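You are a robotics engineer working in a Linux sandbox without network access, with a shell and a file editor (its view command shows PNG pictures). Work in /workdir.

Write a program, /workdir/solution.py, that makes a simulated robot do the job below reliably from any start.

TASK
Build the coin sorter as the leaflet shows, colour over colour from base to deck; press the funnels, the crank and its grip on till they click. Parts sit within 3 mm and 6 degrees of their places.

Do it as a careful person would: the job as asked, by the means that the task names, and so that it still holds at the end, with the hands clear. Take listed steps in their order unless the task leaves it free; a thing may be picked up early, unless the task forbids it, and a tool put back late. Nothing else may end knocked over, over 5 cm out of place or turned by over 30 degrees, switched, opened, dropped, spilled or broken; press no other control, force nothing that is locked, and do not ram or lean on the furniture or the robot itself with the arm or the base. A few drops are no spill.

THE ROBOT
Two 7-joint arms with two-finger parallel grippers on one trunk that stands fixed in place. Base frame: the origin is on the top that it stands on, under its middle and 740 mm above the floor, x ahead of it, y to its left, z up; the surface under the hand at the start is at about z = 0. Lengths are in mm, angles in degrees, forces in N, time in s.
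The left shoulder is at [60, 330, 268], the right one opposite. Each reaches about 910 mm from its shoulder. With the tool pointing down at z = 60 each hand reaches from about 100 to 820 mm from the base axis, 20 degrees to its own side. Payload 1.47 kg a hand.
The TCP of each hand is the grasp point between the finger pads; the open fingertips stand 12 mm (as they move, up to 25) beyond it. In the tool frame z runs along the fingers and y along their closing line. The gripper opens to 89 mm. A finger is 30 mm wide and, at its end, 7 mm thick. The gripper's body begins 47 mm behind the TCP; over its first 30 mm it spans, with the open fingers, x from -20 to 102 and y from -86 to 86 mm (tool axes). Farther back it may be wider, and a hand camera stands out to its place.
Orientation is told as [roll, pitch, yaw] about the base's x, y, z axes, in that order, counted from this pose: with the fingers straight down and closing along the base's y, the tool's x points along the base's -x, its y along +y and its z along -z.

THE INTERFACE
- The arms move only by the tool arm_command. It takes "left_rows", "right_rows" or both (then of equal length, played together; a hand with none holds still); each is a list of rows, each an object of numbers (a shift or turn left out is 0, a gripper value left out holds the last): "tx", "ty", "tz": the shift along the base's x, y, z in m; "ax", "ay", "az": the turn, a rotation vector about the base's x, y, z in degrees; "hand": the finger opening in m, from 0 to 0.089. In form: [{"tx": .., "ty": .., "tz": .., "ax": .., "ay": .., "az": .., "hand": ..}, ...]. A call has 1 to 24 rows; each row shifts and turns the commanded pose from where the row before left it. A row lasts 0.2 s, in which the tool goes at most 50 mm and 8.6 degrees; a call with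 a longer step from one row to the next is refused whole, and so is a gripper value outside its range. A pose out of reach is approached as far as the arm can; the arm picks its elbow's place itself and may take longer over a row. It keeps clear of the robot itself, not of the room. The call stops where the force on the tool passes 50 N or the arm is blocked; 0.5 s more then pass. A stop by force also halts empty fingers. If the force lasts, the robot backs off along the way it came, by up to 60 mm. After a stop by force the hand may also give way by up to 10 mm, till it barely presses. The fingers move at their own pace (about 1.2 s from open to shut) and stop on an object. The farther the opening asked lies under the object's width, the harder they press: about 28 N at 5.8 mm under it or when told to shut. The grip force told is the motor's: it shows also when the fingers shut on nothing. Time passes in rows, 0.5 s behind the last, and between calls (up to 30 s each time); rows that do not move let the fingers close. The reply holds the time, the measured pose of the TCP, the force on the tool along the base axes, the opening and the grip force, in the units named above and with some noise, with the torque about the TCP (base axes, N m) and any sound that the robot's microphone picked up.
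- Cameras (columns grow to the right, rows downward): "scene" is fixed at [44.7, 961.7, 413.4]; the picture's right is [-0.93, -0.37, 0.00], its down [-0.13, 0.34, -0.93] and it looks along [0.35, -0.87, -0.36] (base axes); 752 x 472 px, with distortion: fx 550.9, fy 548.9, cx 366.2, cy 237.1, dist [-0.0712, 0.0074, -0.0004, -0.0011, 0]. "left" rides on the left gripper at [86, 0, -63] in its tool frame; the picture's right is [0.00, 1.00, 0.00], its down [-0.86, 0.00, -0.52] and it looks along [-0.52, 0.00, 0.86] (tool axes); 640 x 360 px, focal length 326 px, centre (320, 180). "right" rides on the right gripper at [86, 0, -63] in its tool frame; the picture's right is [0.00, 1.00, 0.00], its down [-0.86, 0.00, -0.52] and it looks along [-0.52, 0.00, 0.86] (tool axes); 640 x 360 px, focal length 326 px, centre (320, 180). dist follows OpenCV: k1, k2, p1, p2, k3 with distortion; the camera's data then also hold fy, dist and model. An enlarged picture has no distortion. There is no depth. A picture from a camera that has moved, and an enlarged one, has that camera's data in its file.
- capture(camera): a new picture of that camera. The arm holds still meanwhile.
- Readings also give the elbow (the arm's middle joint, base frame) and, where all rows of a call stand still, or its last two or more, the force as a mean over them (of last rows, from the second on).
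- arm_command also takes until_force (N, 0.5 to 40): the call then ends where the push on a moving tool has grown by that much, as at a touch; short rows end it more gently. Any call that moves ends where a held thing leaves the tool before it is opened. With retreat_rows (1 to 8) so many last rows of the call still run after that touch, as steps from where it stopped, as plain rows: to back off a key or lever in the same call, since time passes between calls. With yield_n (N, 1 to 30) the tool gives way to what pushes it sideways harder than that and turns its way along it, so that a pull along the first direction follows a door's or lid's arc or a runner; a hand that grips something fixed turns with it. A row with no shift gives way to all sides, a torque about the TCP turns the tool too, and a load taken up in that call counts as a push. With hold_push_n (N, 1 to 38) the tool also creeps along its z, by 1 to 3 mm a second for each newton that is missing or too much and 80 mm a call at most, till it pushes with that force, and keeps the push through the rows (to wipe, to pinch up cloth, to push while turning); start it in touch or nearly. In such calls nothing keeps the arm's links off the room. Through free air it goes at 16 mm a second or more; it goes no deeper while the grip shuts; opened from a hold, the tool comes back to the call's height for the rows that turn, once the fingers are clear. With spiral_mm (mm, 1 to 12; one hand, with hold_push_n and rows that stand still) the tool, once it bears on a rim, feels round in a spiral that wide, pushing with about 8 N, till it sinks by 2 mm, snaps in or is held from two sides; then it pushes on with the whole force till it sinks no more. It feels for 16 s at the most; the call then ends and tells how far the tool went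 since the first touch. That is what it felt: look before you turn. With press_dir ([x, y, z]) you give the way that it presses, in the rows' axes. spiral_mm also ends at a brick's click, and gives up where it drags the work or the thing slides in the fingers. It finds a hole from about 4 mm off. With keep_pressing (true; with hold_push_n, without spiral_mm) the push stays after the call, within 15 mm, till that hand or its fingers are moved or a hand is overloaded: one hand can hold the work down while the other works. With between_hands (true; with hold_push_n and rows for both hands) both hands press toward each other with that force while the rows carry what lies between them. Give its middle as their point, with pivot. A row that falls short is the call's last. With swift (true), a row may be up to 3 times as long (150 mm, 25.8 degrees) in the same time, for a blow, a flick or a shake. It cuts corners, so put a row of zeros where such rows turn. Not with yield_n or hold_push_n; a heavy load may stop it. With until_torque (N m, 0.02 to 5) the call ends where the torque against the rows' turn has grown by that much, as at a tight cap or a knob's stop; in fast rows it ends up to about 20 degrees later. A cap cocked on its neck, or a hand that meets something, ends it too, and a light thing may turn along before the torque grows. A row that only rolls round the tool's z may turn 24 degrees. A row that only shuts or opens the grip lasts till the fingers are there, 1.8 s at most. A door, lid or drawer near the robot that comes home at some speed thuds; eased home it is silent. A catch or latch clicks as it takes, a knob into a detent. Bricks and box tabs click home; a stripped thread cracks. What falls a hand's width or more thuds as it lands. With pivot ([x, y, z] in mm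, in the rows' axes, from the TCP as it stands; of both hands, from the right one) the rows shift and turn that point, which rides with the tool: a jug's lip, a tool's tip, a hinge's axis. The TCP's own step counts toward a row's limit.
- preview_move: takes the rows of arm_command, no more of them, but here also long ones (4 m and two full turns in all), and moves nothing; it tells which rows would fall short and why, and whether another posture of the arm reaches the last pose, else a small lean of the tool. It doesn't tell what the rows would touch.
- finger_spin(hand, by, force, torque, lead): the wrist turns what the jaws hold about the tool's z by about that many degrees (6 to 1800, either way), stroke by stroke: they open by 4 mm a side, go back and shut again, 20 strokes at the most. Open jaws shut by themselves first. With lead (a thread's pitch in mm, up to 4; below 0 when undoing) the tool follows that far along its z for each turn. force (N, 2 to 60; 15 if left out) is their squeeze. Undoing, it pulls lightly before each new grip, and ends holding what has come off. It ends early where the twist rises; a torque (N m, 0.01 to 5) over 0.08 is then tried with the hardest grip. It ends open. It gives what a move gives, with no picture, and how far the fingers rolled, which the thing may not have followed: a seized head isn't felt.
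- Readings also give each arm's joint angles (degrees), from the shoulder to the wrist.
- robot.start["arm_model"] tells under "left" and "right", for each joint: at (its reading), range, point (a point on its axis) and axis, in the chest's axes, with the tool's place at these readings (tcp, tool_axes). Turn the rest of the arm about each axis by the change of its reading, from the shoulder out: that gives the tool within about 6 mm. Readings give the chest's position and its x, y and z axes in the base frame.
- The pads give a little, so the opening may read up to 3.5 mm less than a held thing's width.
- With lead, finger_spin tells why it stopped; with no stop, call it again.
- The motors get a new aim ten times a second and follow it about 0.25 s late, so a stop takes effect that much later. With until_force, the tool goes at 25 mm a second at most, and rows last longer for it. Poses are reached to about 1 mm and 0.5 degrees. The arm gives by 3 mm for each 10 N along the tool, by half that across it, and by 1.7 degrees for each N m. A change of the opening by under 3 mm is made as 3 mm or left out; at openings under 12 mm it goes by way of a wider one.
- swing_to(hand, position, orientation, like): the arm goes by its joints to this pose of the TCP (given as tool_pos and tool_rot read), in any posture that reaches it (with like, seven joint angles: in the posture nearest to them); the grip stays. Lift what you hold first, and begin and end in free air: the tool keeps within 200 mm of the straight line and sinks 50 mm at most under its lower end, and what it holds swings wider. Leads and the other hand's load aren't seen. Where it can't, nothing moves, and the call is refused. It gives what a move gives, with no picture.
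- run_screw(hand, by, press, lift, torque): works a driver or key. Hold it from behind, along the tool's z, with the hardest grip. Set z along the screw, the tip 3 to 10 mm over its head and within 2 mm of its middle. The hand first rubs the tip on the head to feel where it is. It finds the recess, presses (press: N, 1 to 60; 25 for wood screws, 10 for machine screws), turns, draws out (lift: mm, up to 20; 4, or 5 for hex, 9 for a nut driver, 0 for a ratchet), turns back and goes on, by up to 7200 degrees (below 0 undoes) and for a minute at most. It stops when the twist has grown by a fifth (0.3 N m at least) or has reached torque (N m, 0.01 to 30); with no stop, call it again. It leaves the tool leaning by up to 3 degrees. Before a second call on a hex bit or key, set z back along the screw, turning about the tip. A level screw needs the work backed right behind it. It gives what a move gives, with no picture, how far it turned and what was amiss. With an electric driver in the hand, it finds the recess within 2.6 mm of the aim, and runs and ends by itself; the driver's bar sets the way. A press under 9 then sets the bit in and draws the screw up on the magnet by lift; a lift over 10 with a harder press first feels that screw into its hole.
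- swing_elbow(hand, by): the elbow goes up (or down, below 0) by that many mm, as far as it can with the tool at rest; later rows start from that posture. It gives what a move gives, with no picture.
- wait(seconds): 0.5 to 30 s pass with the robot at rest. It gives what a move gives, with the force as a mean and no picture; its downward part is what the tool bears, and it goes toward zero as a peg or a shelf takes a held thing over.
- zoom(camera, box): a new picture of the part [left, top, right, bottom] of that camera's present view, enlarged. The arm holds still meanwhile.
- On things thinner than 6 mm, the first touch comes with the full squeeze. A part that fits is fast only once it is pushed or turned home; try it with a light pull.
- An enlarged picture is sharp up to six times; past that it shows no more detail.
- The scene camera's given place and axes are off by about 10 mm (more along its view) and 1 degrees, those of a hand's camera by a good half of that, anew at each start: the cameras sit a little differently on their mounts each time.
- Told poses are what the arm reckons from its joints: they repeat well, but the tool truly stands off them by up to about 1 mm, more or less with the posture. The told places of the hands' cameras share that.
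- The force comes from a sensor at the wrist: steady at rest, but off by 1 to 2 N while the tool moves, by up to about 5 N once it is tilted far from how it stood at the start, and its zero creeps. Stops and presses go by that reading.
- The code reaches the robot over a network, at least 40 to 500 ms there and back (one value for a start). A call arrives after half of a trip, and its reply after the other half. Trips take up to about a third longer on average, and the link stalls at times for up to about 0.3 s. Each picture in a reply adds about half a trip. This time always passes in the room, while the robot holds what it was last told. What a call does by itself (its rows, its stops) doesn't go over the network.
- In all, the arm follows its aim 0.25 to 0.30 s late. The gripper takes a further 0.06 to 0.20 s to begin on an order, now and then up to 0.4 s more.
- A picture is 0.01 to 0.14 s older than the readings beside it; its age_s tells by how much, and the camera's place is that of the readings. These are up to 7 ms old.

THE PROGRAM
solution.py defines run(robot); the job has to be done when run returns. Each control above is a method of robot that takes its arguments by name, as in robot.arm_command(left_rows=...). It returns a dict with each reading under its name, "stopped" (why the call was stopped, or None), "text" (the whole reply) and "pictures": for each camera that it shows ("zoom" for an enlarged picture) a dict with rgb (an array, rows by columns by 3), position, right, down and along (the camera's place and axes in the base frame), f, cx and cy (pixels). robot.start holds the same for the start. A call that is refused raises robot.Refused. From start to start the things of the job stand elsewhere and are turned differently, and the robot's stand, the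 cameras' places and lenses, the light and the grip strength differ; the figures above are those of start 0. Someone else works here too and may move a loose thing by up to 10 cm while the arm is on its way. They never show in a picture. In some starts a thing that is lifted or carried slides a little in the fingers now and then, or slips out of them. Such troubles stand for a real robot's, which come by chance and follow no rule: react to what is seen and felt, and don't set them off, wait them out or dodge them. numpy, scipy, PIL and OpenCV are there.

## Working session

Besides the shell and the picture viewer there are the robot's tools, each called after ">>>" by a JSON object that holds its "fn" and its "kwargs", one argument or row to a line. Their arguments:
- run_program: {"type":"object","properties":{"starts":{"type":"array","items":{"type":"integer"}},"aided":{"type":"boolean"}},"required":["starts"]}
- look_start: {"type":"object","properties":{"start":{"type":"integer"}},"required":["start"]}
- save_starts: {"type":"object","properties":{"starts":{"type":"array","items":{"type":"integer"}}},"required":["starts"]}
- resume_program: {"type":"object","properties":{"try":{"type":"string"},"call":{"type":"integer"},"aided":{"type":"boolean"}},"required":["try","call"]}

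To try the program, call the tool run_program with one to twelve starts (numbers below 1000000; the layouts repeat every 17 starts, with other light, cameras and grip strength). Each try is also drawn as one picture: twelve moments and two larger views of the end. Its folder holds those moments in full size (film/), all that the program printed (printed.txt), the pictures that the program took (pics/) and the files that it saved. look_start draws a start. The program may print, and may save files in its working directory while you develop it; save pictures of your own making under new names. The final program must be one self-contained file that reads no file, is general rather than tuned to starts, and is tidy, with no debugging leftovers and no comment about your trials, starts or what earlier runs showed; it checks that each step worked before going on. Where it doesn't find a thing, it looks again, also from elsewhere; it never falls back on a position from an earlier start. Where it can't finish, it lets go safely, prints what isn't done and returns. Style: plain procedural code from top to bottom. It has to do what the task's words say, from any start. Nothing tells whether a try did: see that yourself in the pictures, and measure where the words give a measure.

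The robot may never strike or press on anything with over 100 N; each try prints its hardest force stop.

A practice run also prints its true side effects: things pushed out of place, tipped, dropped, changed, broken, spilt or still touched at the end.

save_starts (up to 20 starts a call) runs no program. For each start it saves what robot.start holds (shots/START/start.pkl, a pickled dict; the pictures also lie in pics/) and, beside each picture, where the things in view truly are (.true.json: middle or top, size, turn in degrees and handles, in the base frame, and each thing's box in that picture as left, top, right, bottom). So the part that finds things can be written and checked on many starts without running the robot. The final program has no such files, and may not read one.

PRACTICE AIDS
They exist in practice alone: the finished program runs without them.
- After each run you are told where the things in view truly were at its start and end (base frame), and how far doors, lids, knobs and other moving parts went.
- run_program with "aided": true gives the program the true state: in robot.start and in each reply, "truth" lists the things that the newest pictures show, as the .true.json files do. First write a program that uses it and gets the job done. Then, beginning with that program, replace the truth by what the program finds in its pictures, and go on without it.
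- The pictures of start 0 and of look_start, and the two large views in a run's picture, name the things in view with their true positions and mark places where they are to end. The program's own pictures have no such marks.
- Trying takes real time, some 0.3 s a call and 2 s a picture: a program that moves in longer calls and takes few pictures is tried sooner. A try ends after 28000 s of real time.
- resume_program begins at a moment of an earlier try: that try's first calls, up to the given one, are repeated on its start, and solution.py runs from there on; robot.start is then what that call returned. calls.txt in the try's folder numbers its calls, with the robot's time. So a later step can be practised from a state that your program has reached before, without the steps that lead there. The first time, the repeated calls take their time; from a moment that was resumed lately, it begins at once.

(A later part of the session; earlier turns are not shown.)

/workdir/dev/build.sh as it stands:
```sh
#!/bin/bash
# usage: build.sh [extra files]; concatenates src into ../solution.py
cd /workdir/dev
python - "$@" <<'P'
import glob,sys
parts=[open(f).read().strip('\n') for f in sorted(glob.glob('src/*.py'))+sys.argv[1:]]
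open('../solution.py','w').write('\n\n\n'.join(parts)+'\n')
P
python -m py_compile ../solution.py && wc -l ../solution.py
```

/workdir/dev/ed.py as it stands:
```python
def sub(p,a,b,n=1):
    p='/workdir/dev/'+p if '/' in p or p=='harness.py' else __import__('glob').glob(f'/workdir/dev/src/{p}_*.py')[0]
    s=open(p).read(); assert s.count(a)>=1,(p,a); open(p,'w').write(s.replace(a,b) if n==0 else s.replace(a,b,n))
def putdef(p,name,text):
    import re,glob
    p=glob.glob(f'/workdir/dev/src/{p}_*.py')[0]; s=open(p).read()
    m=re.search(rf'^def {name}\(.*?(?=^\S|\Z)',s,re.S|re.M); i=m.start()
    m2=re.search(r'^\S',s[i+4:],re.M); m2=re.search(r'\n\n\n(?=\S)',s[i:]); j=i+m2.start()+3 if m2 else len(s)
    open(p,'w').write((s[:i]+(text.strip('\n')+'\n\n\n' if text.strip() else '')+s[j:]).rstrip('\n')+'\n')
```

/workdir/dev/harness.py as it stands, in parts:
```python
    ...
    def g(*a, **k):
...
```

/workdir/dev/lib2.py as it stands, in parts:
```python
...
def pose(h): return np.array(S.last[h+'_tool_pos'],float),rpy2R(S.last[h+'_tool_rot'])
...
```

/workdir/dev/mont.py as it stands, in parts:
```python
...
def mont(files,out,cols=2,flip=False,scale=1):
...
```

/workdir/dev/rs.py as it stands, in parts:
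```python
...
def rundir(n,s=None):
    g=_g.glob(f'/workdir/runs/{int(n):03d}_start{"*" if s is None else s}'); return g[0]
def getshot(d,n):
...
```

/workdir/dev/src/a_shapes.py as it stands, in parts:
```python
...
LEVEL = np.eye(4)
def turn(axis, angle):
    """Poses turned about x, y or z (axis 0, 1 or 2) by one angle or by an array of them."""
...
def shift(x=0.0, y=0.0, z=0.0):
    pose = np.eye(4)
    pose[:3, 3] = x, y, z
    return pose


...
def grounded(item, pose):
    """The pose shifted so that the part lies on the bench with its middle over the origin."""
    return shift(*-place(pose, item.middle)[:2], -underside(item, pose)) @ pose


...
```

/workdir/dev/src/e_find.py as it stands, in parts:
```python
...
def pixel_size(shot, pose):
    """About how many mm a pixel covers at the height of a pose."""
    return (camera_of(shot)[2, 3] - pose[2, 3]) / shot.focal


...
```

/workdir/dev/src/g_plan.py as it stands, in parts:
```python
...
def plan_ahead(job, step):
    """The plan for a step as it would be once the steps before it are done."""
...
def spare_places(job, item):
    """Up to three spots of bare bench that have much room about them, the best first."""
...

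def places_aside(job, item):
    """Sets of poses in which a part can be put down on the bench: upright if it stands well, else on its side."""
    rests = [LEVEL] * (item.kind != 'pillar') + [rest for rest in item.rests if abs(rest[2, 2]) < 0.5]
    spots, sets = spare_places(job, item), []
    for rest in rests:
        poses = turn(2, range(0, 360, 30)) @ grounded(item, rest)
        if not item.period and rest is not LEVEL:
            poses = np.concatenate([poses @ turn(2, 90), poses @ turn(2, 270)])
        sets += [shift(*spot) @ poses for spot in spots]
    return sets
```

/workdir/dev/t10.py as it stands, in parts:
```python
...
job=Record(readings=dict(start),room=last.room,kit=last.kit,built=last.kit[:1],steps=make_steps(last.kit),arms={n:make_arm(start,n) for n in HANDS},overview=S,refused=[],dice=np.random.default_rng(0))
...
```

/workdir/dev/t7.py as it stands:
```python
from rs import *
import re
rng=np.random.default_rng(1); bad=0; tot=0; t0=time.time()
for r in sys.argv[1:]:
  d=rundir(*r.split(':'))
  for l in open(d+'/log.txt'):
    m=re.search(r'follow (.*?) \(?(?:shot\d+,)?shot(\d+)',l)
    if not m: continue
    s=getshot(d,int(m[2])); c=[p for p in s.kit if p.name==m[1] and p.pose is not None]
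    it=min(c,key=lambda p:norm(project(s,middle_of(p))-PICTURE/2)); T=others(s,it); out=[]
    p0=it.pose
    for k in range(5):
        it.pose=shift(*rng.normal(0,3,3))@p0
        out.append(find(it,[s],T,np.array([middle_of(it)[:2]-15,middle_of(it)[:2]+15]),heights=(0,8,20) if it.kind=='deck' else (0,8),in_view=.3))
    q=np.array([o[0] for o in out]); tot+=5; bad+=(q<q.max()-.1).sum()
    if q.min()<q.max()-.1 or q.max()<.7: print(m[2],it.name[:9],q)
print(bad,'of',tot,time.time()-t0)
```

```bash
    for slide, tilt in [(0, 0), (5, 0), (0, 8), (0, -8), (10, 0), (0, 18), (0, -18), (6, 12), (6, -12), (15, 0)]:
        guess = varied(item.pose, np.r_[-slide * UP, tilt * shot.tool[:3, 1]], pivot)
        pose, share = fit(item, guess, [shot], [2, 0.4, 2, 0.7, 3, 1.5], axes=shot.tool[:3, :3],
                          widths=(10, 7, 5, 3, 2, 1.5))
        if share > best[0] + 0.03:
            best = share, pose
        if best[0] > 0.6:
            break
    if best[0] < 0.3:
        raise Setback(f'the {item.name} cannot be made out in the fingers')
    item.pose = best[1]
    arm.grasp = inverse(shot.tool) @ item.pose


def tool_for(arm, goal):
    """The pose of the tool that has its load at the goal, with the least turn from where it is."""
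    return aligned(arm.load, goal, arm.load.pose) @ inverse(arm.grasp)


def let_go(job, arm):
    """Open the fingers and draw the hand back."""
    item, arm.load = arm.load, None
    set_fingers(job, arm, arm.width + RELEASE_PLAY)
    far, near, _, _ = stations(item, item.pose, inverse(arm.grasp))
    must_move(job, arm, near, stride=8)
    must_move(job, arm, far)


def lay_down(job, arm, goals):
    """Put the load down at one of the goals and let go; tell whether any of them could be reached."""
    item, goal = arm.load, carry(job, arm, goals, 0)
    if goal is None:
        return False
    try:
        measure_load(job, arm, photograph(job, arm))
    except Setback:
        if not holds_load(job, arm):
            raise
    target = tool_for(arm, goal)
    if move(job, arm, shift(z=25) @ target, until_force=6):
        move(job, arm, shift(z=-3) @ target, stride=2, until_force=3)
    let_go(job, arm)
    item.missing = not follow(job, item, photograph(job, arm, item))
    return True


def set_aside(job, item):
    """Move a part to where there is room to take it in another way; tell whether that could be done."""
    for goals in places_aside(job, item):
        plan = plan_transfer(job, item, goals, 0)
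        if plan is not None:
            take(job, item, plan)
            if not lay_down(job, plan.arm, goals):
                raise Setback(f'the {item.name} cannot be set aside')
            return True
    return False


# ---------------------------------------------------------------- putting a part in

def shift_built(job, anchor, pose):
    """Take a new pose for a part of the sorter; what is built on it goes along, and if it went far, all does."""
    change = pose @ inverse(anchor.pose)
    far = norm((pose - anchor.pose)[:3, 3]) > 8
    for item in job.built[0 if far else job.built.index(anchor):]:
        item.pose = change @ item.pose


def measure_anchor(job, anchor, shots):
    """Correct by pictures where a part of the sorter is, and tell whether it is still about there."""
    things = seen_things(job, anchor) + [arm.load for arm in job.arms.values() if arm.load is not None]
    pose, share = fit(anchor, anchor.pose, shots, [3, 3, 0.4, 0.03, 0.03, 3], things, widths=(8, 5, 3, 2, 1.5))
    if share > 0.45:
        shift_built(job, anchor, pose)
    return share > 0.45


def locate_anchor(job, arms, anchor):
    """Search for a part of the sorter round the place where it was."""
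    target = anchor.pose[:3, 3]
    for lean in (15, 30):
        shots = look_around(job, arms, target, [(400, lean)] * 2)
        if measure_anchor(job, anchor, shots):
            return
        quality, pose = find(anchor, shots, [], area_around(target, 140), [LEVEL], [target[2]], in_view=0.4)
        if quality > 0.25:
            yaw = np.degrees(np.arctan2(*aligned(anchor, pose, anchor.pose)[1::-1, 0]))
            shift_built(job, anchor, shift(*pose[:2, 3], target[2]) @ turn(2, yaw))
            if measure_anchor(job, anchor, shots):
                return
    raise Setback(f'the {anchor.name} is not to be found')


def bear(job, arm, zero, push):
    """Move the aim so that the tool bears down with this force and gives way to the side."""
    felt = force_of(job, arm) - zero - push * UP
    along = arm.aim[:3, 2]
    step = 0.17 * (felt + along * (along @ felt))
    move(job, arm, shift(*(step * min(1, 3 / max(norm(step), 1e-6)))) @ arm.aim)
    pause(job)


def push_home(job, arm, target, clicks, most):
    """Go down to the tool's pose at which the part is home, giving way to the side; tell whether it got there.

    While the tool does not sink, the push grows up to the force most.
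    """
    pause(job)
    zero, job.sounds = force_of(job, arm), ''
    move(job, arm, shift(z=-1) @ target, stride=3, until_force=4)
    pause(job)
    push, stalled, before = 6, 0, np.inf
    for _ in range(40):
        felt, gap = (force_of(job, arm) - zero)[2], tool_of(job, arm)[2, 3] - target[2, 3]
        if 'snap' in job.sounds or (not clicks and gap < 1.5 and felt > 3) or stalled > 2 or gap < -4:
            break
        if before - gap < 0.6:
            stalled += push == most
            push = min(push + 6, most)
        before = gap
        bear(job, arm, zero, push)
    if norm(force_of(job, arm) - zero) > 4:
        move(job, arm, shift(*(tool_of(job, arm) - arm.aim)[:3, 3]) @ arm.aim)
    return 'snap' in job.sounds or -4 < gap < 1.5 + 2 * clicks


def put_in(job, arm, step):
    """Line the load up over its place by a picture, put it in and let go."""
    item, anchor, lined_up = step.item, step.anchor, False
    for nudge in [(0, 0), (0, 0), (0, 0), *around(1.5, (0, 180, 90, 270))]:
        if not lined_up and carry(job, arm, same_poses(item, goal_of(step)), step.depth) is None:
            break
        must_move(job, arm, shift(z=step.depth + 22) @ tool_for(arm, goal_of(step)), until_force=8)
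        shot = photograph(job, arm)
        measure_load(job, arm, shot)
        lined_up = item.kind == 'deck' or measure_anchor(job, anchor, [shot])
        if not lined_up:
            must_move(job, arm, stations(item, item.pose, inverse(arm.grasp))[3])
            locate_anchor(job, [arm], anchor)
            continue
        target = shift(*nudge) @ tool_for(arm, goal_of(step))
        must_move(job, arm, shift(z=step.depth + 14) @ target)
        if push_home(job, arm, target, step.clicks, 27 if step.clicks else 14):
            step.clicked = 'snap' in job.sounds
            return let_go(job, arm)
    raise Setback(f'the {item.name} does not go in')


def press(job, step):
    """Press a part that stands at its place down with the fingertips, till it clicks."""
    item = step.item
    opening, top = {'funnel': (34, 26), 'crank': (11, 12), 'grip': (0, 30)}[item.kind]
    ways = []
    for frame in turn(2, (0, 180)[:1 + bool(item.period)]):
        grasp = grasp_of(opening, top, 0, frame).pose
        for arm in free_arms(job):
            way = best_way(job, arm, item, same_poses(item, goal_of(step)), grasp, opening - PICK_PLAY)
            ways += [(way[0] + 30 * arm.resting, arm, grasp, *way[1:])] if way else []
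    if not ways:
        raise Setback(f'the {item.name} cannot be reached to press it')
    _, arm, grasp, planned, joints = min(ways, key=first)
    travel(job, arm, joints)
    set_fingers(job, arm, opening)
    if not follow(job, item, photograph(job, arm, item)):
        raise Setback(f'the {item.name} does not stand as it did')
    seat = shift(*item.pose[:2, 3] - planned[:2, 3]) @ planned
    far, near, tool, _ = stations(item, seat, grasp)
    must_move(job, arm, shift(z=5) @ near, until_force=8)
    push_home(job, arm, tool, True, 38)
    step.clicked |= 'snap' in job.sounds
    step.pressed = True
    must_move(job, arm, far)
    return arm


def sits_right(job, step, shots):
    """Whether the pictures show the part at its place; its pose is set to what they show."""
    item, goal = step.item, goal_of(step)
    quality, pose = settle(item, goal, shots, seen_things(job, item), 3)
    off, turned = pose_error(item, pose, goal)
    item.missing, item.pose = quality < 0.35, aligned(item, pose, goal)
    return not item.missing and off < 2.6 and turned < 4


def confirm(job, step, shots):
    """Whether the part sits at its place, by the pictures or else by a closer look from two sides."""
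    item = step.item
    if not (measure_anchor(job, step.anchor, shots) and sits_right(job, step, shots)):
        item.missing, item.pose = False, goal_of(step)
        shots = look_around(job, free_arms(job), middle_of(item), [(240, 30)] * 2, item, margin=50)
        measure_anchor(job, step.anchor, shots)
        if not sits_right(job, step, shots):
            return False
    item.pose = goal_of(step)
    return True
P
cat > src/i_main.py <<'P'
# ---------------------------------------------------------------- the job

TRIES = 5


def withdraw(job, arm):
    """Rise clear of the parts; fingers that hold nothing for certain open first."""
    pause(job)
    arm.aim = tool_of(job, arm)
    if arm.load is not None and not holds_load(job, arm):
        arm.load.missing, arm.load = True, None
    if arm.load is None:
        if opening_of(job, arm) < arm.width + 5:
            set_fingers(job, arm, arm.width + PICK_PLAY)
        move(job, arm, arm.aim @ shift(z=-40))
    lowest = place(arm.aim, hand_balls(job, arm)[:, :3])[:, 2].min()
    move(job, arm, shift(z=max(CRUISING_HEIGHT - lowest, 30)) @ arm.aim)


def put_back(job, arm):
    """Get rid of the load safely: where it came from, on a spare place, or on what is under the hand."""
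    item = arm.load
    for goals in [same_poses(item, item.origin), *places_aside(job, item)]:
        if lay_down(job, arm, goals):
            return
    move(job, arm, shift(z=-underside(item, item.pose)) @ arm.aim, until_force=3)
    let_go(job, arm)
    item.missing = True


def recover(job):
    """After a setback, get the hands free and clear, and find what has gone missing."""
    for arm in [*job.arms.values()] * 3:
        try:
            if not arm.resting and (arm.load is not None or not job.withdrawn):
                withdraw(job, arm)
            if arm.load is not None:
                put_back(job, arm)
        except Setback as setback:
            print(f'Setback: {setback}.')


def look_over_sorter(job, anchor):
    """Measure a part of the sorter anew; of the parts on it, those that do not sit right count as not built."""
    shots = look_around(job, free_arms(job), middle_of(anchor), [(320, 25)] * 2, anchor, margin=15)
    if not measure_anchor(job, anchor, shots):
        locate_anchor(job, free_arms(job), anchor)
    for step in job.steps:
        if step.anchor is anchor and step.item in job.built and not confirm(job, step, shots):
            job.built.remove(step.item)
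            raise Setback(f'the {step.item.name} does not sit right')


def bring(job, step):
    """Take a part to its place, by way of a spare place if it cannot go there as it lies. Tells the arm."""
    item = step.item
    for _ in range(3):
        if item.missing and not locate(job, item):
            raise Setback(f'the {item.name} is not to be found')
        plan = plan_step(job, step)
        if plan is not None:
            take(job, item, plan)
            put_in(job, plan.arm, step)
            return plan.arm
        if step.tries == 1 and step is not job.steps[-1] or not set_aside(job, item):
            break
    raise Setback(f'the {item.name} cannot be reached')


def stands_at_place(step):
    off, turned = pose_error(step.item, step.item.pose, goal_of(step))
    return off < 7 and turned < 12


def do_step(job, step):
    """Put a part in, press it till it clicks if it is to, and make sure that it sits right."""
    item = step.item
    if item.kind == 'deck':
        look_over_sorter(job, step.anchor)
    if item.missing or not (step.clicks and stands_at_place(step)):
        arm = bring(job, step)
        seated = confirm(job, step, [photograph(job, arm)])
    else:
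        seated = False
    if step.clicks and not (seated and step.clicked) and not item.missing and stands_at_place(step):
        arm = press(job, step)
        seated = confirm(job, step, [photograph(job, arm)])
    if not seated:
        raise Setback(f'the {item.name} does not sit right')
    job.built.append(item)
    job.refused = []


def make_room_ahead(job):
    """Set aside the parts near the base that the growing sorter would put out of reach."""
    for step in job.steps:
        item = step.item
        if step.anchor is job.kit[0] or item.missing or distance(job.kit[:1], middle_of(item), 150.0) == 150:
            continue
        try:
            plan = plan_ahead(job, step)
            if plan is None or plan.cost > 250:
                set_aside(job, item)
        except Setback as setback:
            recover(job, setback)


def build(job):
    """Go through the leaflet's steps, stage by stage; within a stage, a part that gives trouble waits its turn."""
    while True:
        waiting = [step for step in job.steps if step.item not in job.built]
        if not waiting:
            return
        step = min(waiting, key=lambda step: (step.stage, step.tries))
        if step.tries == TRIES:
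            raise Setback(f'the {step.item.name} could not be put in')
        step.tries += 1
        try:
            do_step(job, step)
        except Setback as setback:
            recover(job, setback)


def run(robot):
    kit = make_kit()
    job = Record(robot=robot, readings=dict(robot.start), sounds='', room=make_room(), kit=kit, built=kit[:1],
                 steps=make_steps(kit), arms={name: make_arm(robot.start, name) for name in HANDS}, overview=[],
                 refused=[], dice=np.random.default_rng(0))
    for arm in job.arms.values():
        arm.aim = tool_of(job, arm)
    try:
        survey(job)
        make_room_ahead(job)
        build(job)
    except Setback as setback:
        print(f'Stopped: {setback}.')
    for arm in job.arms.values():
        park(job, arm)
    missing = [item.name for item in kit if item not in job.built]
    print('Not done: ' + ', '.join(missing) + '.' if missing else 'The coin sorter is built.')
P
python - <<'P'
from ed import *
putdef('i','recover','''
def free_hand(job, arm):
    """Get a hand clear of the parts and empty."""
    for _ in range(3):
        try:
            withdraw(job, arm)
            if arm.load is not None:
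                put_back(job, arm)
            return
        except Setback as setback:
            print(f'Setback: {setback}.')


def recover(job, setback):
    """After a setback, get the hands free and search for the parts that have gone missing."""
    print(f'Setback: {setback}.')
    for arm in job.arms.values():
        if not arm.resting:
            free_hand(job, arm)
    try:
        for item in job.kit * 2:
            if item.missing and item.pose is not None and not locate(job, item):
                item.pose = None
    except Setback as setback:
        print(f'Setback: {setback}.')
''')
sub('h',"    step.pressed = True\n","")
sub('i',"if step.tries == 1 and step is not job.steps[-1] or not set_aside(job, item):","if step.tries == 1 or not set_aside(job, item):")
s=open('harness.py').read()
s=s.replace("def photograph(job, arm, points=None):\n    s = _photograph(job, arm, points)","def photograph(job, arm, *a, **k):\n    s = _photograph(job, arm, *a, **k)")
s=s.replace("poses=[p.pose for p in job.kit]","poses=[None if p.missing else p.pose for p in job.kit]")
s=s.replace("    except job.robot.Refused as e:\n        log('REFUSED', control, str(e)[:200]","    except Setback as e:\n        log('REFUSED', control, str(e.__context__)[:200]")
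s=s[:s.index("sh = lambda")]+'''_settle = settle
def settle(*a, **k):
    r = _settle(*a, **k); DEV.q = r[0]; return r
_note = note_pose
def note_pose(item, quality, pose):
    DEV.q = quality; return _note(item, quality, pose)
sh = lambda job, item, *a: f'{DEV.share:.2f} {brief(item.pose)}'
qu = lambda job, item, *a: f'q{DEV.q:.2f} {brief(item.pose)}'
_find = find
def find(item, shots, things, area=BENCH, *a, **k):
    t = time.process_time(); r = _find(item, shots, things, area, *a, **k)
    if np.ptp(area[:, 0]) > 40 and (item.kind != 'base' or len(shots) > 1): log('find', item.name, f'{shots[0].n}-{shots[-1].n}', brief(r), f'[{time.process_time() - t:.0f}s]')
    return r
wrap('calibrate', (1,), after=lambda job, arm, base: f'{DEV.share:.2f} {brief(base.pose)} mount {arm.mount[:3, 3]}')
wrap('inspect', (1,), after=lambda job, item: f'shot{DEV.n} ' + qu(job, item)); wrap('locate', (1,), True); wrap('plan_transfer', (1,)); wrap('follow', (1, 2), after=qu)
wrap('measure_anchor', (1,), after=sh); wrap('push_home', (2,), after=lambda job, arm, *a: brief(tool_of(job, arm)) + job.sounds.strip())
wrap('sits_right', (1, 2), after=lambda job, step, s: f'q{DEV.q:.2f} off {(inverse(goal_of(step)) @ step.item.pose)[:3, 3]} {brief(pose_error(step.item, step.item.pose, goal_of(step)))}')
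wrap('do_step', (1,), True); wrap('withdraw', (1,), True); wrap('carry', (1,), after=lambda job, arm, *a: f'{joints_of(job, arm).round()}')
for name in ('set_aside', 'press', 'put_back', 'look_over_sorter'): wrap(name, (1,), True)
wrap('locate_anchor', (2,), True); wrap('spare_places', (1,)); wrap('check_loose_parts', (), after=lambda job, s: [i.name for i in job.kit if i.missing])
'''+s[s.index("_run = run"):]
s=s.replace("""    if extra and control not in ('capture', 'zoom'): log('   |', control, ' / '.join(extra)[:230])""","""    text = ' / '.join(extra).replace('the force on the tool changed by as much as was asked', 'touch').split('; the commanded')
    if extra and control not in ('capture', 'zoom'): log('   |', control, text[0][:200], r.get('heard', '') if len(text) > 1 else '')""")
open('harness.py','w').write(s)
sub('./rs.py',"p.pose=q","p.pose=q; p.missing=q is None"); sub('./rs.py',"L.pose=pose;","L.pose=pose; L.missing=False;")
P
./build.sh harness.py; python -m pyflakes ../solution.py 2>/dev/null | head; cat > t10.py <<'P'
from rs import *
d=rundir(14); S=[getshot(d,n) for n in range(1,9)]; last=getshot(d,19); cal={'right':last.arm,'left':getshot(d,83).arm}
import pickle
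start=pickle.load(open(glob.glob('/workdir/shots/0/start.pkl')[0],'rb'))
job=Record(readings=dict(start),room=last.room,kit=last.kit,built=last.kit[:1],steps=make_steps(last.kit),arms={n:make_arm(start,n) for n in HANDS},overview=S,refused=[],dice=np.random.default_rng(0))
for s in S: s.arm=cal[s.arm.name]
for arm in job.arms.values():
    spot = shift(330, 1.25 * arm.shoulder[1] + 90 * (arm.shoulder[1] < 0), 350)
    arm.rest=min(filter(None,[best_posture(job, arm, [spot @ turn(2, yaw) @ FINGERS_DOWN]) for yaw in range(0, 360, 30)]), key=first)[1]
g=job.kit[-1]; note_pose(g,1,g.pose)
t=time.time(); print(plan_ahead(job,job.steps[-1]),time.time()-t)
print(spare_places(job,g))
for goals in places_aside(job,g):
    t=time.time(); p=plan_transfer(job,g,goals,0); print(p and (p.cost,p.arm.name,(p.pose@p.grasp)[:3,2],p.width),time.time()-t)
P
python t10.py
```

```text
1930 ../solution.py
None 0.1167294979095459
[array([ 500., -360.,    0.]), array([ 380., -380.,    0.]), array([ 500., -260.,    0.])]
None 0.26475095748901367
None 0.2484300136566162
None 0.23143386840820312
(np.float64(142.20724244902925), 'right', array([ 0.,  0., -1.]), np.float64(22.0)) 1.2160284519195557
(np.float64(157.1066161663541), 'right', array([ 0.,  0., -1.]), np.float64(22.0)) 1.1052117347717285
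(np.float64(133.16042488592717), 'right', array([ 0.,  0., -1.]), np.float64(22.0)) 0.6331369876861572
```

```bash
cd /workdir/dev; python - <<'P'
from ed import *
putdef('g','places_aside','''
def places_aside(job, item):
    """Sets of poses to put a part down in: upright if it stands well, else lying with its top toward the robot."""
    poses = turn(2, range(0, 360, 30))
    sets = [poses @ grounded(item, LEVEL)] * (item.kind != 'pillar')
    for rest in (rest for rest in item.rests if abs(rest[2, 2]) < 0.5 and not item.period):
        lying = turn(2, (-120, -90, -60)) @ grounded(item, rest)
        sets.append(np.concatenate([lying @ turn(2, 90), lying @ turn(2, 270)]))
    spots = spare_places(job, item)
    return [shift(*spot) @ poses for poses in sets for spot in spots]
''')
sub('g','''    poses = turn(2, range(0, 360, 30))
    sets = [poses @ grounded''','''    sets = [turn(2, range(0, 360, 30)) @ grounded''')
P
cat >> t10.py <<'P'
print(goals[:,:3,2])
g.pose=goals[1]; p=plan_ahead(job,job.steps[-1]); print(p and (p.cost,p.arm.name,(p.pose@p.grasp)[:3,2],p.width))
P
python t10.py; ./build.sh harness.py
```

```text
None 0.11960577964782715
[array([ 500., -360.,    0.]), array([ 380., -380.,    0.]), array([ 500., -260.,    0.])]
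None 0.2706029415130615
None 0.2624671459197998
None 0.2642695903778076
(np.float64(142.68208350443), 'right', array([ 0.,  0., -1.]), np.float64(22.0)) 0.5960137844085693
(np.float64(157.106616166354), 'right', array([ 0.,  0., -1.]), np.float64(22.0)) 0.4880671501159668
(np.float64(133.16042488592717), 'right', array([ 0.,  0., -1.]), np.float64(22.0)) 0.2453598976135254
[[-0.87  0.5   0.  ]
 [-1.   -0.    0.  ]
 [-0.87 -0.5   0.  ]
 [-0.87  0.5   0.  ]
 [-1.   -0.    0.  ]
 [-0.87 -0.5   0.  ]]
(np.float64(143.40548781794763), 'right', array([ 0.26,  0.  , -0.97]), np.float64(22.0))
1928 ../solution.py
```

>>> {"fn": "run_program", "kwargs": {
  "starts": [0,4,6,3]
}}

```text
start 0: the program ran to its end; ended at 1149 s after 660 calls; force stops 0; side effects: none; picture: runs/015_start0/film.png
truly, at the start (base frame, mm): sorter base middle [345.0, 90.0, 11.0], turned -90.0 degrees; dime sorting tube middle [360.0, -58.0, 40.0], turned 50.0 degrees; cent sorting tube middle [464.0, -150.0, 32.0], turned 115.0 degrees; nickel sorting tube middle [335.0, -284.0, 40.0], turned -90.0 degrees; quarter sorting tube middle [364.0, -124.0, 40.0], turned 73.0 degrees; sorter pillar middle [407.0, -86.0, 64.0], turned -90.0 degrees; sorter pillar middle [407.0, -152.0, 64.0], turned -90.0 degrees; sorter pillar middle [407.0, -218.0, 64.0], turned -90.0 degrees; sorter pillar middle [407.0, -284.0, 64.0], turned -90.0 degrees; sorting deck middle [430.0, 435.0, 37.0], turned -90.0 degrees; hopper ring middle [268.0, 293.0, 26.0], turned -90.0 degrees; star wheel middle [222.0, 480.0, 36.0], turned -18.0 degrees; dime funnel middle [257.0, -138.0, 21.0], turned -147.0 degrees; cent funnel middle [273.0, -282.0, 21.0], turned -18.0 degrees; nickel funnel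 middle [251.0, -64.0, 21.0], turned -166.0 degrees; quarter funnel middle [166.0, -239.0, 13.0], turned -166.0 degrees
truly, at the end (base frame, mm): sorter base middle [345.0, 90.0, 11.0], turned -90.0 degrees; dime sorting tube middle [315.0, 120.0, 41.0], turned 79.0 degrees; cent sorting tube middle [315.0, 60.0, 41.0], turned 130.0 degrees; nickel sorting tube middle [375.0, 60.0, 41.0], turned -24.0 degrees; quarter sorting tube middle [375.0, 120.0, 41.0], turned 110.0 degrees; sorter pillar middle [272.0, 163.0, 64.0], turned -52.0 degrees; sorter pillar middle [272.0, 17.0, 64.0], turned -62.0 degrees; sorter pillar middle [418.0, 17.0, 64.0], turned -56.0 degrees; sorter pillar middle [418.0, 163.0, 64.0], turned -34.0 degrees; sorting deck middle [346.0, 90.0, 124.0], turned -90.0 degrees; hopper ring middle [346.0, 90.0, 131.0], turned -10.0 degrees; star wheel middle [346.0, 90.0, 141.0], turned 179.0 degrees; dime funnel middle [315.0, 120.0, 78.0], turned -111.0 degrees; cent funnel middle [315.0, 60.0, 78.0], turned 35.0 degrees; nickel funnel middle [375.0, 60.0, 78.0], turned -103.0 degrees; quarter funnel middle [375.0, 120.0, 78.0], turned 119.0 degrees
Setback: the grip does not lie as it did.
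Setback: the left hand was stopped on its way.
Setback: the grip cannot be reached.
Setback: the grip cannot be reached.
Setback: the grip cannot be reached.
Setback: the grip cannot be reached.
Setback: the grip cannot be reached.
Stopped: the grip could not be put in.
Not done: grip.

start 4: the program ran to its end; ended at 1092 s after 723 calls; force stops 0; side effects: none; picture: runs/015_start4/film.png
truly, at the start (base frame, mm): sorter base middle [286.0, 139.0, 11.0], turned -98.0 degrees; dime sorting tube middle [337.0, -227.0, 40.0], turned 51.0 degrees; cent sorting tube middle [343.0, -7.0, 40.0], turned 11.0 degrees; nickel sorting tube middle [267.0, -49.0, 40.0], turned -155.0 degrees; quarter sorting tube middle [488.0, -147.0, 16.0], turned 86.0 degrees; sorter pillar middle [407.0, -36.0, 64.0], turned -90.0 degrees; sorter pillar middle [407.0, -102.0, 64.0], turned -90.0 degrees; sorter pillar middle [407.0, -168.0, 64.0], turned -90.0 degrees; sorter pillar middle [407.0, -234.0, 64.0], turned -90.0 degrees; sorting deck middle [430.0, 485.0, 37.0], turned -90.0 degrees; hopper ring middle [259.0, 351.0, 26.0], turned 173.0 degrees; star wheel middle [260.0, 510.0, 36.0], turned -90.0 degrees; dime funnel middle [263.0, -102.0, 21.0], turned -90.0 degrees; cent funnel middle [269.0, -187.0, 21.0], turned -10.0 degrees; nickel funnel middle [350.0, -99.0, 21.0], turned -55.0 degrees; quarter funnel middle [137.0, -221.0, 13.0], turned 48.0 degrees
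truly, at the end (base frame, mm): sorter base middle [286.0, 139.0, 11.0], turned -98.0 degrees; dime sorting tube middle [261.0, 173.0, 41.0], turned 114.0 degrees; quarter sorting tube middle [320.0, 165.0, 41.0], turned -113.0 degrees; sorter pillar middle [349.0, 57.0, 64.0], turned -69.0 degrees; sorter pillar middle [205.0, 76.0, 64.0], turned -54.0 degrees; sorter pillar middle [369.0, 201.0, 64.0], turned -28.0 degrees; sorter pillar middle [224.0, 221.0, 64.0], turned -33.0 degrees; sorting deck middle [287.0, 139.0, 124.0], turned -98.0 degrees; hopper ring middle [288.0, 139.0, 131.0], turned -165.0 degrees; star wheel middle [287.0, 139.0, 141.0], turned 172.0 degrees; dime funnel middle [261.0, 173.0, 78.0], turned -47.0 degrees; cent funnel middle [252.0, 113.0, 78.0], turned 3.0 degrees; nickel funnel middle [312.0, 105.0, 78.0], turned -2.0 degrees; quarter funnel middle [320.0, 165.0, 78.0], turned -35.0 degrees; sorter crank middle [284.0, 117.0, 168.0], turned -98.0 degrees; crank grip middle [512.0, 222.0, 11.0], turned -15.0 degrees
Setback: the orange tube cannot be reached.
Setback: the blue funnel does not lie as it did.
Setback: the pillar does not lie as it did.
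Setback: the grip does not lie as it did.
Setback: the grip cannot be reached.
Setback: the grip cannot be reached.
Setback: the grip cannot be reached.
Setback: the grip cannot be reached.
Stopped: the grip could not be put in.
Not done: grip.

start 6: the program ran to its end; ended at 1105 s after 667 calls; force stops 0; side effects: none; picture: runs/015_start6/film.png
truly, at the start (base frame, mm): sorter base middle [344.0, 133.0, 11.0], turned -95.0 degrees; dime sorting tube middle [338.0, -221.0, 40.0], turned -143.0 degrees; cent sorting tube middle [357.0, -153.0, 40.0], turned -1.0 degrees; nickel sorting tube middle [491.0, -60.0, 14.0], turned -88.0 degrees; quarter sorting tube middle [207.0, -79.0, 32.0], turned 157.0 degrees; sorter pillar middle [407.0, -36.0, 64.0], turned -90.0 degrees; sorter pillar middle [407.0, -102.0, 64.0], turned -90.0 degrees; sorter pillar middle [407.0, -168.0, 64.0], turned -90.0 degrees; sorter pillar middle [407.0, -234.0, 64.0], turned -90.0 degrees; sorting deck middle [431.0, 498.0, 37.0], turned -91.0 degrees; hopper ring middle [266.0, 376.0, 26.0], turned -2.0 degrees; star wheel middle [242.0, 533.0, 36.0], turned 49.0 degrees; dime funnel middle [258.0, -14.0, 21.0], turned 95.0 degrees; cent funnel middle [160.0, -192.0, 13.0], turned -62.0 degrees; nickel funnel middle [461.0, -235.0, 17.0], turned 14.0 degrees; quarter funnel middle [263.0, -168.0, 21.0], turned -90.0 degrees
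truly, at the end (base frame, mm): sorter base middle [344.0, 133.0, 11.0], turned -95.0 degrees; dime sorting tube middle [317.0, 166.0, 41.0], turned -98.0 degrees; quarter sorting tube middle [376.0, 160.0, 41.0], turned -130.0 degrees; sorter pillar middle [278.0, 212.0, 64.0], turned -57.0 degrees; sorter pillar middle [411.0, 54.0, 64.0], turned -35.0 degrees; sorter pillar middle [265.0, 67.0, 64.0], turned -46.0 degrees; sorter pillar middle [424.0, 199.0, 64.0], turned 77.0 degrees; sorting deck middle [345.0, 133.0, 124.0], turned -95.0 degrees; hopper ring middle [346.0, 133.0, 131.0], turned 73.0 degrees; star wheel middle [346.0, 133.0, 141.0], turned -5.0 degrees; dime funnel middle [317.0, 166.0, 78.0], turned 122.0 degrees; cent funnel middle [312.0, 106.0, 78.0], turned -37.0 degrees; nickel funnel middle [371.0, 100.0, 78.0], turned 9.0 degrees; quarter funnel middle [376.0, 160.0, 78.0], turned -32.0 degrees; sorter crank middle [344.0, 111.0, 168.0], turned -95.0 degrees; crank grip middle [503.0, 196.0, 11.0], turned -164.0 degrees
Setback: the pillar does not lie as it did.
Setback: the grip cannot be reached.
Setback: the grip cannot be reached.
Setback: the grip cannot be reached.
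Setback: the grip cannot be reached.
Setback: the grip cannot be reached.
Stopped: the grip could not be put in.
Not done: grip.

start 3: the program ran to its end; ended at 1046 s after 650 calls; force stops 0; side effects: none; picture: runs/015_start3/film.png
truly, at the start (base frame, mm): sorter base middle [222.0, 87.0, 11.0], turned -10.0 degrees; dime sorting tube middle [301.0, -253.0, 40.0], turned 25.0 degrees; cent sorting tube middle [297.0, -74.0, 40.0], turned -179.0 degrees; nickel sorting tube middle [413.0, -263.0, 32.0], turned -170.0 degrees; quarter sorting tube middle [285.0, -152.0, 40.0], turned -90.0 degrees; sorter pillar middle [357.0, -86.0, 64.0], turned -90.0 degrees; sorter pillar middle [357.0, -152.0, 64.0], turned -90.0 degrees; sorter pillar middle [357.0, -218.0, 64.0], turned -90.0 degrees; sorter pillar middle [357.0, -284.0, 64.0], turned -90.0 degrees; sorting deck middle [380.0, 435.0, 37.0], turned -90.0 degrees; hopper ring middle [218.0, 293.0, 26.0], turned -90.0 degrees; star wheel middle [210.0, 460.0, 36.0], turned -90.0 degrees; dime funnel middle [213.0, -152.0, 21.0], turned -90.0 degrees; cent funnel middle [236.0, -276.0, 21.0], turned -78.0 degrees; nickel funnel middle [184.0, -86.0, 21.0], turned 18.0 degrees; quarter funnel middle [15.0, -196.0, 13.0], turned 107.0 degrees
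truly, at the end (base frame, mm): sorter base middle [222.0, 87.0, 11.0], turned -10.0 degrees; dime sorting tube middle [187.0, 63.0, 41.0], turned 85.0 degrees; cent sorting tube middle [246.0, 52.0, 41.0], turned -149.0 degrees; nickel sorting tube middle [257.0, 110.0, 41.0], turned -114.0 degrees; quarter sorting tube middle [198.0, 122.0, 41.0], turned -71.0 degrees; sorter pillar middle [164.0, 172.0, 64.0], turned -44.0 degrees; sorter pillar middle [137.0, 28.0, 64.0], turned -42.0 degrees; sorter pillar middle [307.0, 145.0, 64.0], turned -36.0 degrees; sorter pillar middle [281.0, 1.0, 64.0], turned -47.0 degrees; sorting deck middle [222.0, 87.0, 124.0], turned -10.0 degrees; hopper ring middle [223.0, 86.0, 131.0], turned -52.0 degrees; star wheel middle [222.0, 86.0, 141.0], turned 169.0 degrees; dime funnel middle [187.0, 63.0, 78.0], turned 79.0 degrees; cent funnel middle [246.0, 52.0, 78.0], turned 51.0 degrees; nickel funnel middle [257.0, 110.0, 78.0], turned 103.0 degrees; quarter funnel middle [198.0, 122.0, 78.0], turned 71.0 degrees
Setback: the right arm has no clear way.
Setback: the grip does not lie as it did.
Setback: the grip cannot be reached.
Setback: the grip cannot be reached.
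Setback: the grip cannot be reached.
Setback: the grip cannot be reached.
Stopped: the grip could not be put in.
Not done: grip.
```

```bash
cd /workdir
for s in 0 4 6 3; do echo == $s; grep -E "grip|spare|end;|REFUSED|stopped in.*(blocked|passed)|!!" runs/015_start$s/log.txt | cut -c1-200 | awk '!/cannot be reached/ || n++<1' | head -24; done
```

```text
== 0
 113.4 #63   find grip 1-8 (0.78,<[477.5  38.5  11.5] z[98 18 -3] a100.3>) [14s]
 153.6 #69   inspect grip = True shot20 q0.58 <[478.5  38.1  10.2] z[98 19  0] a10.9> 
 153.6 #69   plan_transfer grip = None  
 153.6 #69   > set_aside grip
 153.6 #69    spare_places grip = ([ 500. -380.    0.],[ 140. -120.    0.],[ 360. -380.    0.])  
 153.6 #69    plan_transfer grip = None  
 153.6 #69    plan_transfer grip = None  
 153.6 #69    plan_transfer grip = None  
 153.6 #69    plan_transfer grip = plan right c135 tool <[495.6  41.4  26.7] z[   0    0 -100] a-169.1> q[  23.   24.   21.   98.  -10.   60. -144.]  
 164.8 #73    follow grip shot21 = False q0.90 <[481.5  39.    1.2] z[98 20  0] a-168.4> 
 164.8 #73   set_aside grip !! the grip does not lie as it did
1006.7 #582  do_step crank !! the left hand was stopped on its way
1122.9 #644  > do_step grip
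1122.9 #644   plan_transfer grip = None  
1122.9 #644  do_step grip !! the grip cannot be reached
1127.4 #647  > do_step grip
1127.4 #647   plan_transfer grip = None  
1127.4 #647   > set_aside grip
1127.4 #647    spare_places grip = ([360. 560.   0.],[260. 580.   0.],[460. 560.   0.])  
1127.4 #647    plan_transfer grip = None  
1127.4 #647    plan_transfer grip = None  
1127.4 #647    plan_transfer grip = None  
1127.4 #647    plan_transfer grip = None  
1127.4 #647    plan_transfer grip = None  
== 4
  96.3 #60   find grip 1-8 (0.61,<[528.8 218.8   9.2] z[-96  29   0] a-106.6>) [17s]
 146.7 #73   inspect grip = True shot22 q0.62 <[498.1 225.8   9.4] z[ 97 -25   0] a165.4> 
 146.7 #73   plan_transfer grip = plan left c148 tool <[520.8 219.8  28.9] z[-25   7 -97] a165.4> q[ 56.  34. -53.  95.  24.  80. 162.]  
 303.8 #177  do_step orange tube !! the orange tube cannot be reached
 307.7 #180    spare_places orange tube = ([ 460. -360.    0.],[ 340. -360.    0.],[ 240. -360.    0.])  
 526.0 #320  do_step blue funnel !! the blue funnel does not lie as it did
 700.5 #442  do_step pillar !! the pillar does not lie as it did
1060.5 #703  > do_step grip
1060.5 #703   plan_transfer grip = plan left c153 tool <[520.8 219.8  28.9] z[-25   7 -97] a165.4> q[ 56.  34. -53.  95.  24.  80. 162.]  
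1066.3 #707   follow grip shot110 = False q0.77 <[497.3 225.2   1. ] z[ 97 -25   0] a165.3> 
1066.3 #707  do_step grip !! the grip does not lie as it did
1070.0 #710  > do_step grip
1070.0 #710   plan_transfer grip = None  
1070.0 #710   > set_aside grip
1070.0 #710    spare_places grip = ([ 460. -360.    0.],[ 340. -360.    0.],[180. 580.   0.])  
1070.0 #710    plan_transfer grip = None  
1070.0 #710    plan_transfer grip = None  
1070.0 #710    plan_transfer grip = None  
1070.0 #710    plan_transfer grip = None  
1070.0 #710    plan_transfer grip = None  
1070.0 #710    plan_transfer grip = None  
1070.0 #710   set_aside grip = False  
1073.9 #713  > do_step grip
1073.9 #713   plan_transfer grip = None  
== 6
 114.0 #65   find grip 1-8 (0.66,<[518.6 202.3   7.3] z[-96 -28   0] a-73.6>) [7s]
 168.1 #79   inspect grip = True shot22 q0.55 <[517.9 201.1   9.9] z[-96 -27   0] a-164.4> 
 168.1 #79   plan_transfer grip = plan left c184 tool <[501.  196.4  26.4] z[   0    0 -100] a15.6> q[  6.   3.  11. 125.  -1.  52.  33.]  
 651.2 #380  do_step pillar !! the pillar does not lie as it did
1076.5 #651  > do_step grip
1076.5 #651   plan_transfer grip = None  
1076.5 #651  do_step grip !! the grip cannot be reached
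1080.6 #654  > do_step grip
1080.6 #654   plan_transfer grip = None  
1080.6 #654   > set_aside grip
1080.6 #654    spare_places grip = ([ 460. -360.    0.],[ 360. -360.    0.],[180. 580.   0.])  
1080.6 #654    plan_transfer grip = None  
1080.6 #654    plan_transfer grip = None  
1080.6 #654    plan_transfer grip = None  
1080.6 #654    plan_transfer grip = None  
1080.6 #654    plan_transfer grip = None  
1080.6 #654    plan_transfer grip = None  
1080.6 #654   set_aside grip = False  
1085.3 #657  > do_step grip
1085.3 #657   plan_transfer grip = None  
1085.3 #657   > set_aside grip
1085.3 #657    spare_places grip = ([ 460. -360.    0.],[ 360. -360.    0.],[180. 580.   0.])  
1085.3 #657    plan_transfer grip = None  
1085.3 #657    plan_transfer grip = None  
== 3
 101.6 #61   find grip 1-8 (0.57,<[455.  102.   -0.1] z[  0   0 100] a-13.4>) [16s]
 157.0 #74   inspect grip = True shot22 q0.65 <[455.  116.3  10.4] z[  -4 -100   -5] a-92.6> 
 157.0 #74   plan_transfer grip = plan left c115 tool <[453.6  84.6  28.4] z[  3  74 -67] a87.4> q[ 48.  51.  14.  64. -36. 108. 150.]  
 519.2 #304  do_step orange funnel !! the right arm has no clear way
1013.6 #629  > do_step grip
1013.6 #629   plan_transfer grip = plan left c109 tool <[453.6  84.6  28.4] z[  3  74 -67] a87.4> q[ 53.  50.   4.  65. -30. 106. 147.]  
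1020.5 #633   follow grip shot97 = False q0.85 <[456.  121.9   1.3] z[  -2 -100   -5] a-91.3> 
1020.5 #633  do_step grip !! the grip does not lie as it did
1024.4 #636  > do_step grip
1024.4 #636   plan_transfer grip = None  
1024.4 #636   > set_aside grip
1024.4 #636    spare_places grip = ([360. 560.   0.],[ 480. -360.    0.],[260. 580.   0.])  
1024.4 #636    plan_transfer grip = None  
1024.4 #636    plan_transfer grip = None  
1024.4 #636    plan_transfer grip = None  
1024.4 #636    plan_transfer grip = None  
1024.4 #636    plan_transfer grip = None  
1024.4 #636    plan_transfer grip = None  
1024.4 #636   set_aside grip = False  
1024.4 #636  do_step grip !! the grip cannot be reached
1028.1 #639  > do_step grip
1028.1 #639   plan_transfer grip = None  
1028.1 #639   > set_aside grip
1028.1 #639    spare_places grip = ([360. 560.   0.],[ 480. -360.    0.],[260. 580.   0.])  
```

```bash
cd /workdir; tail -qn1 runs/015_start*/log.txt; ls -ld --time-style=full-iso runs/015*; ls -l --time-style=full-iso runs/015_start*/log.txt; nproc; cd dev; python - <<'P'
from rs import *
ims=[]
for s,n in ((0,19),(0,20),(0,21),(4,21),(4,110),(3,97)):
    x=getshot(rundir(15,s),n); ims.append(x.rgb[60:300,160:480]); print(s,n,pixel_size(x,LEVEL))
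mont([cv2.resize(i,None,fx=1.3,fy=1.3,interpolation=cv2.INTER_CUBIC) for i in ims],'/tmp/v.png',3)
P
```

```text
1148.8 #660  end; cpu 217 wall 732
1045.6 #650  end; cpu 217 wall 702
1091.8 #723  end; cpu 214 wall 716
1105.3 #667  end; cpu 188 wall 683
drwxr-xr-x 4 agent agent 4096 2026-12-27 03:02:02.285576802 +0000 runs/015_start0
drwxr-xr-x 4 agent agent 4096 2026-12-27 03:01:32.845575561 +0000 runs/015_start3
drwxr-xr-x 4 agent agent 4096 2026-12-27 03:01:47.489576178 +0000 runs/015_start4
drwxr-xr-x 4 agent agent 4096 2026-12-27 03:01:15.285574820 +0000 runs/015_start6
-rw-r--r-- 1 agent agent 29632 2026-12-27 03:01:46.010075272 +0000 runs/015_start0/log.txt
-rw-r--r-- 1 agent agent 30874 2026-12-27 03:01:17.417574910 +0000 runs/015_start3/log.txt
-rw-r--r-- 1 agent agent 32993 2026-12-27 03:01:32.334124540 +0000 runs/015_start4/log.txt
-rw-r--r-- 1 agent agent 29403 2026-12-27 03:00:58.603296314 +0000 runs/015_start6/log.txt
2
0 19 0.3143751694538015
0 20 0.28234977250785775
0 21 0.2144622317001645
4 21 0.35598252537459424
4 110 0.22431410097001822
3 97 0.2166676441148461
```

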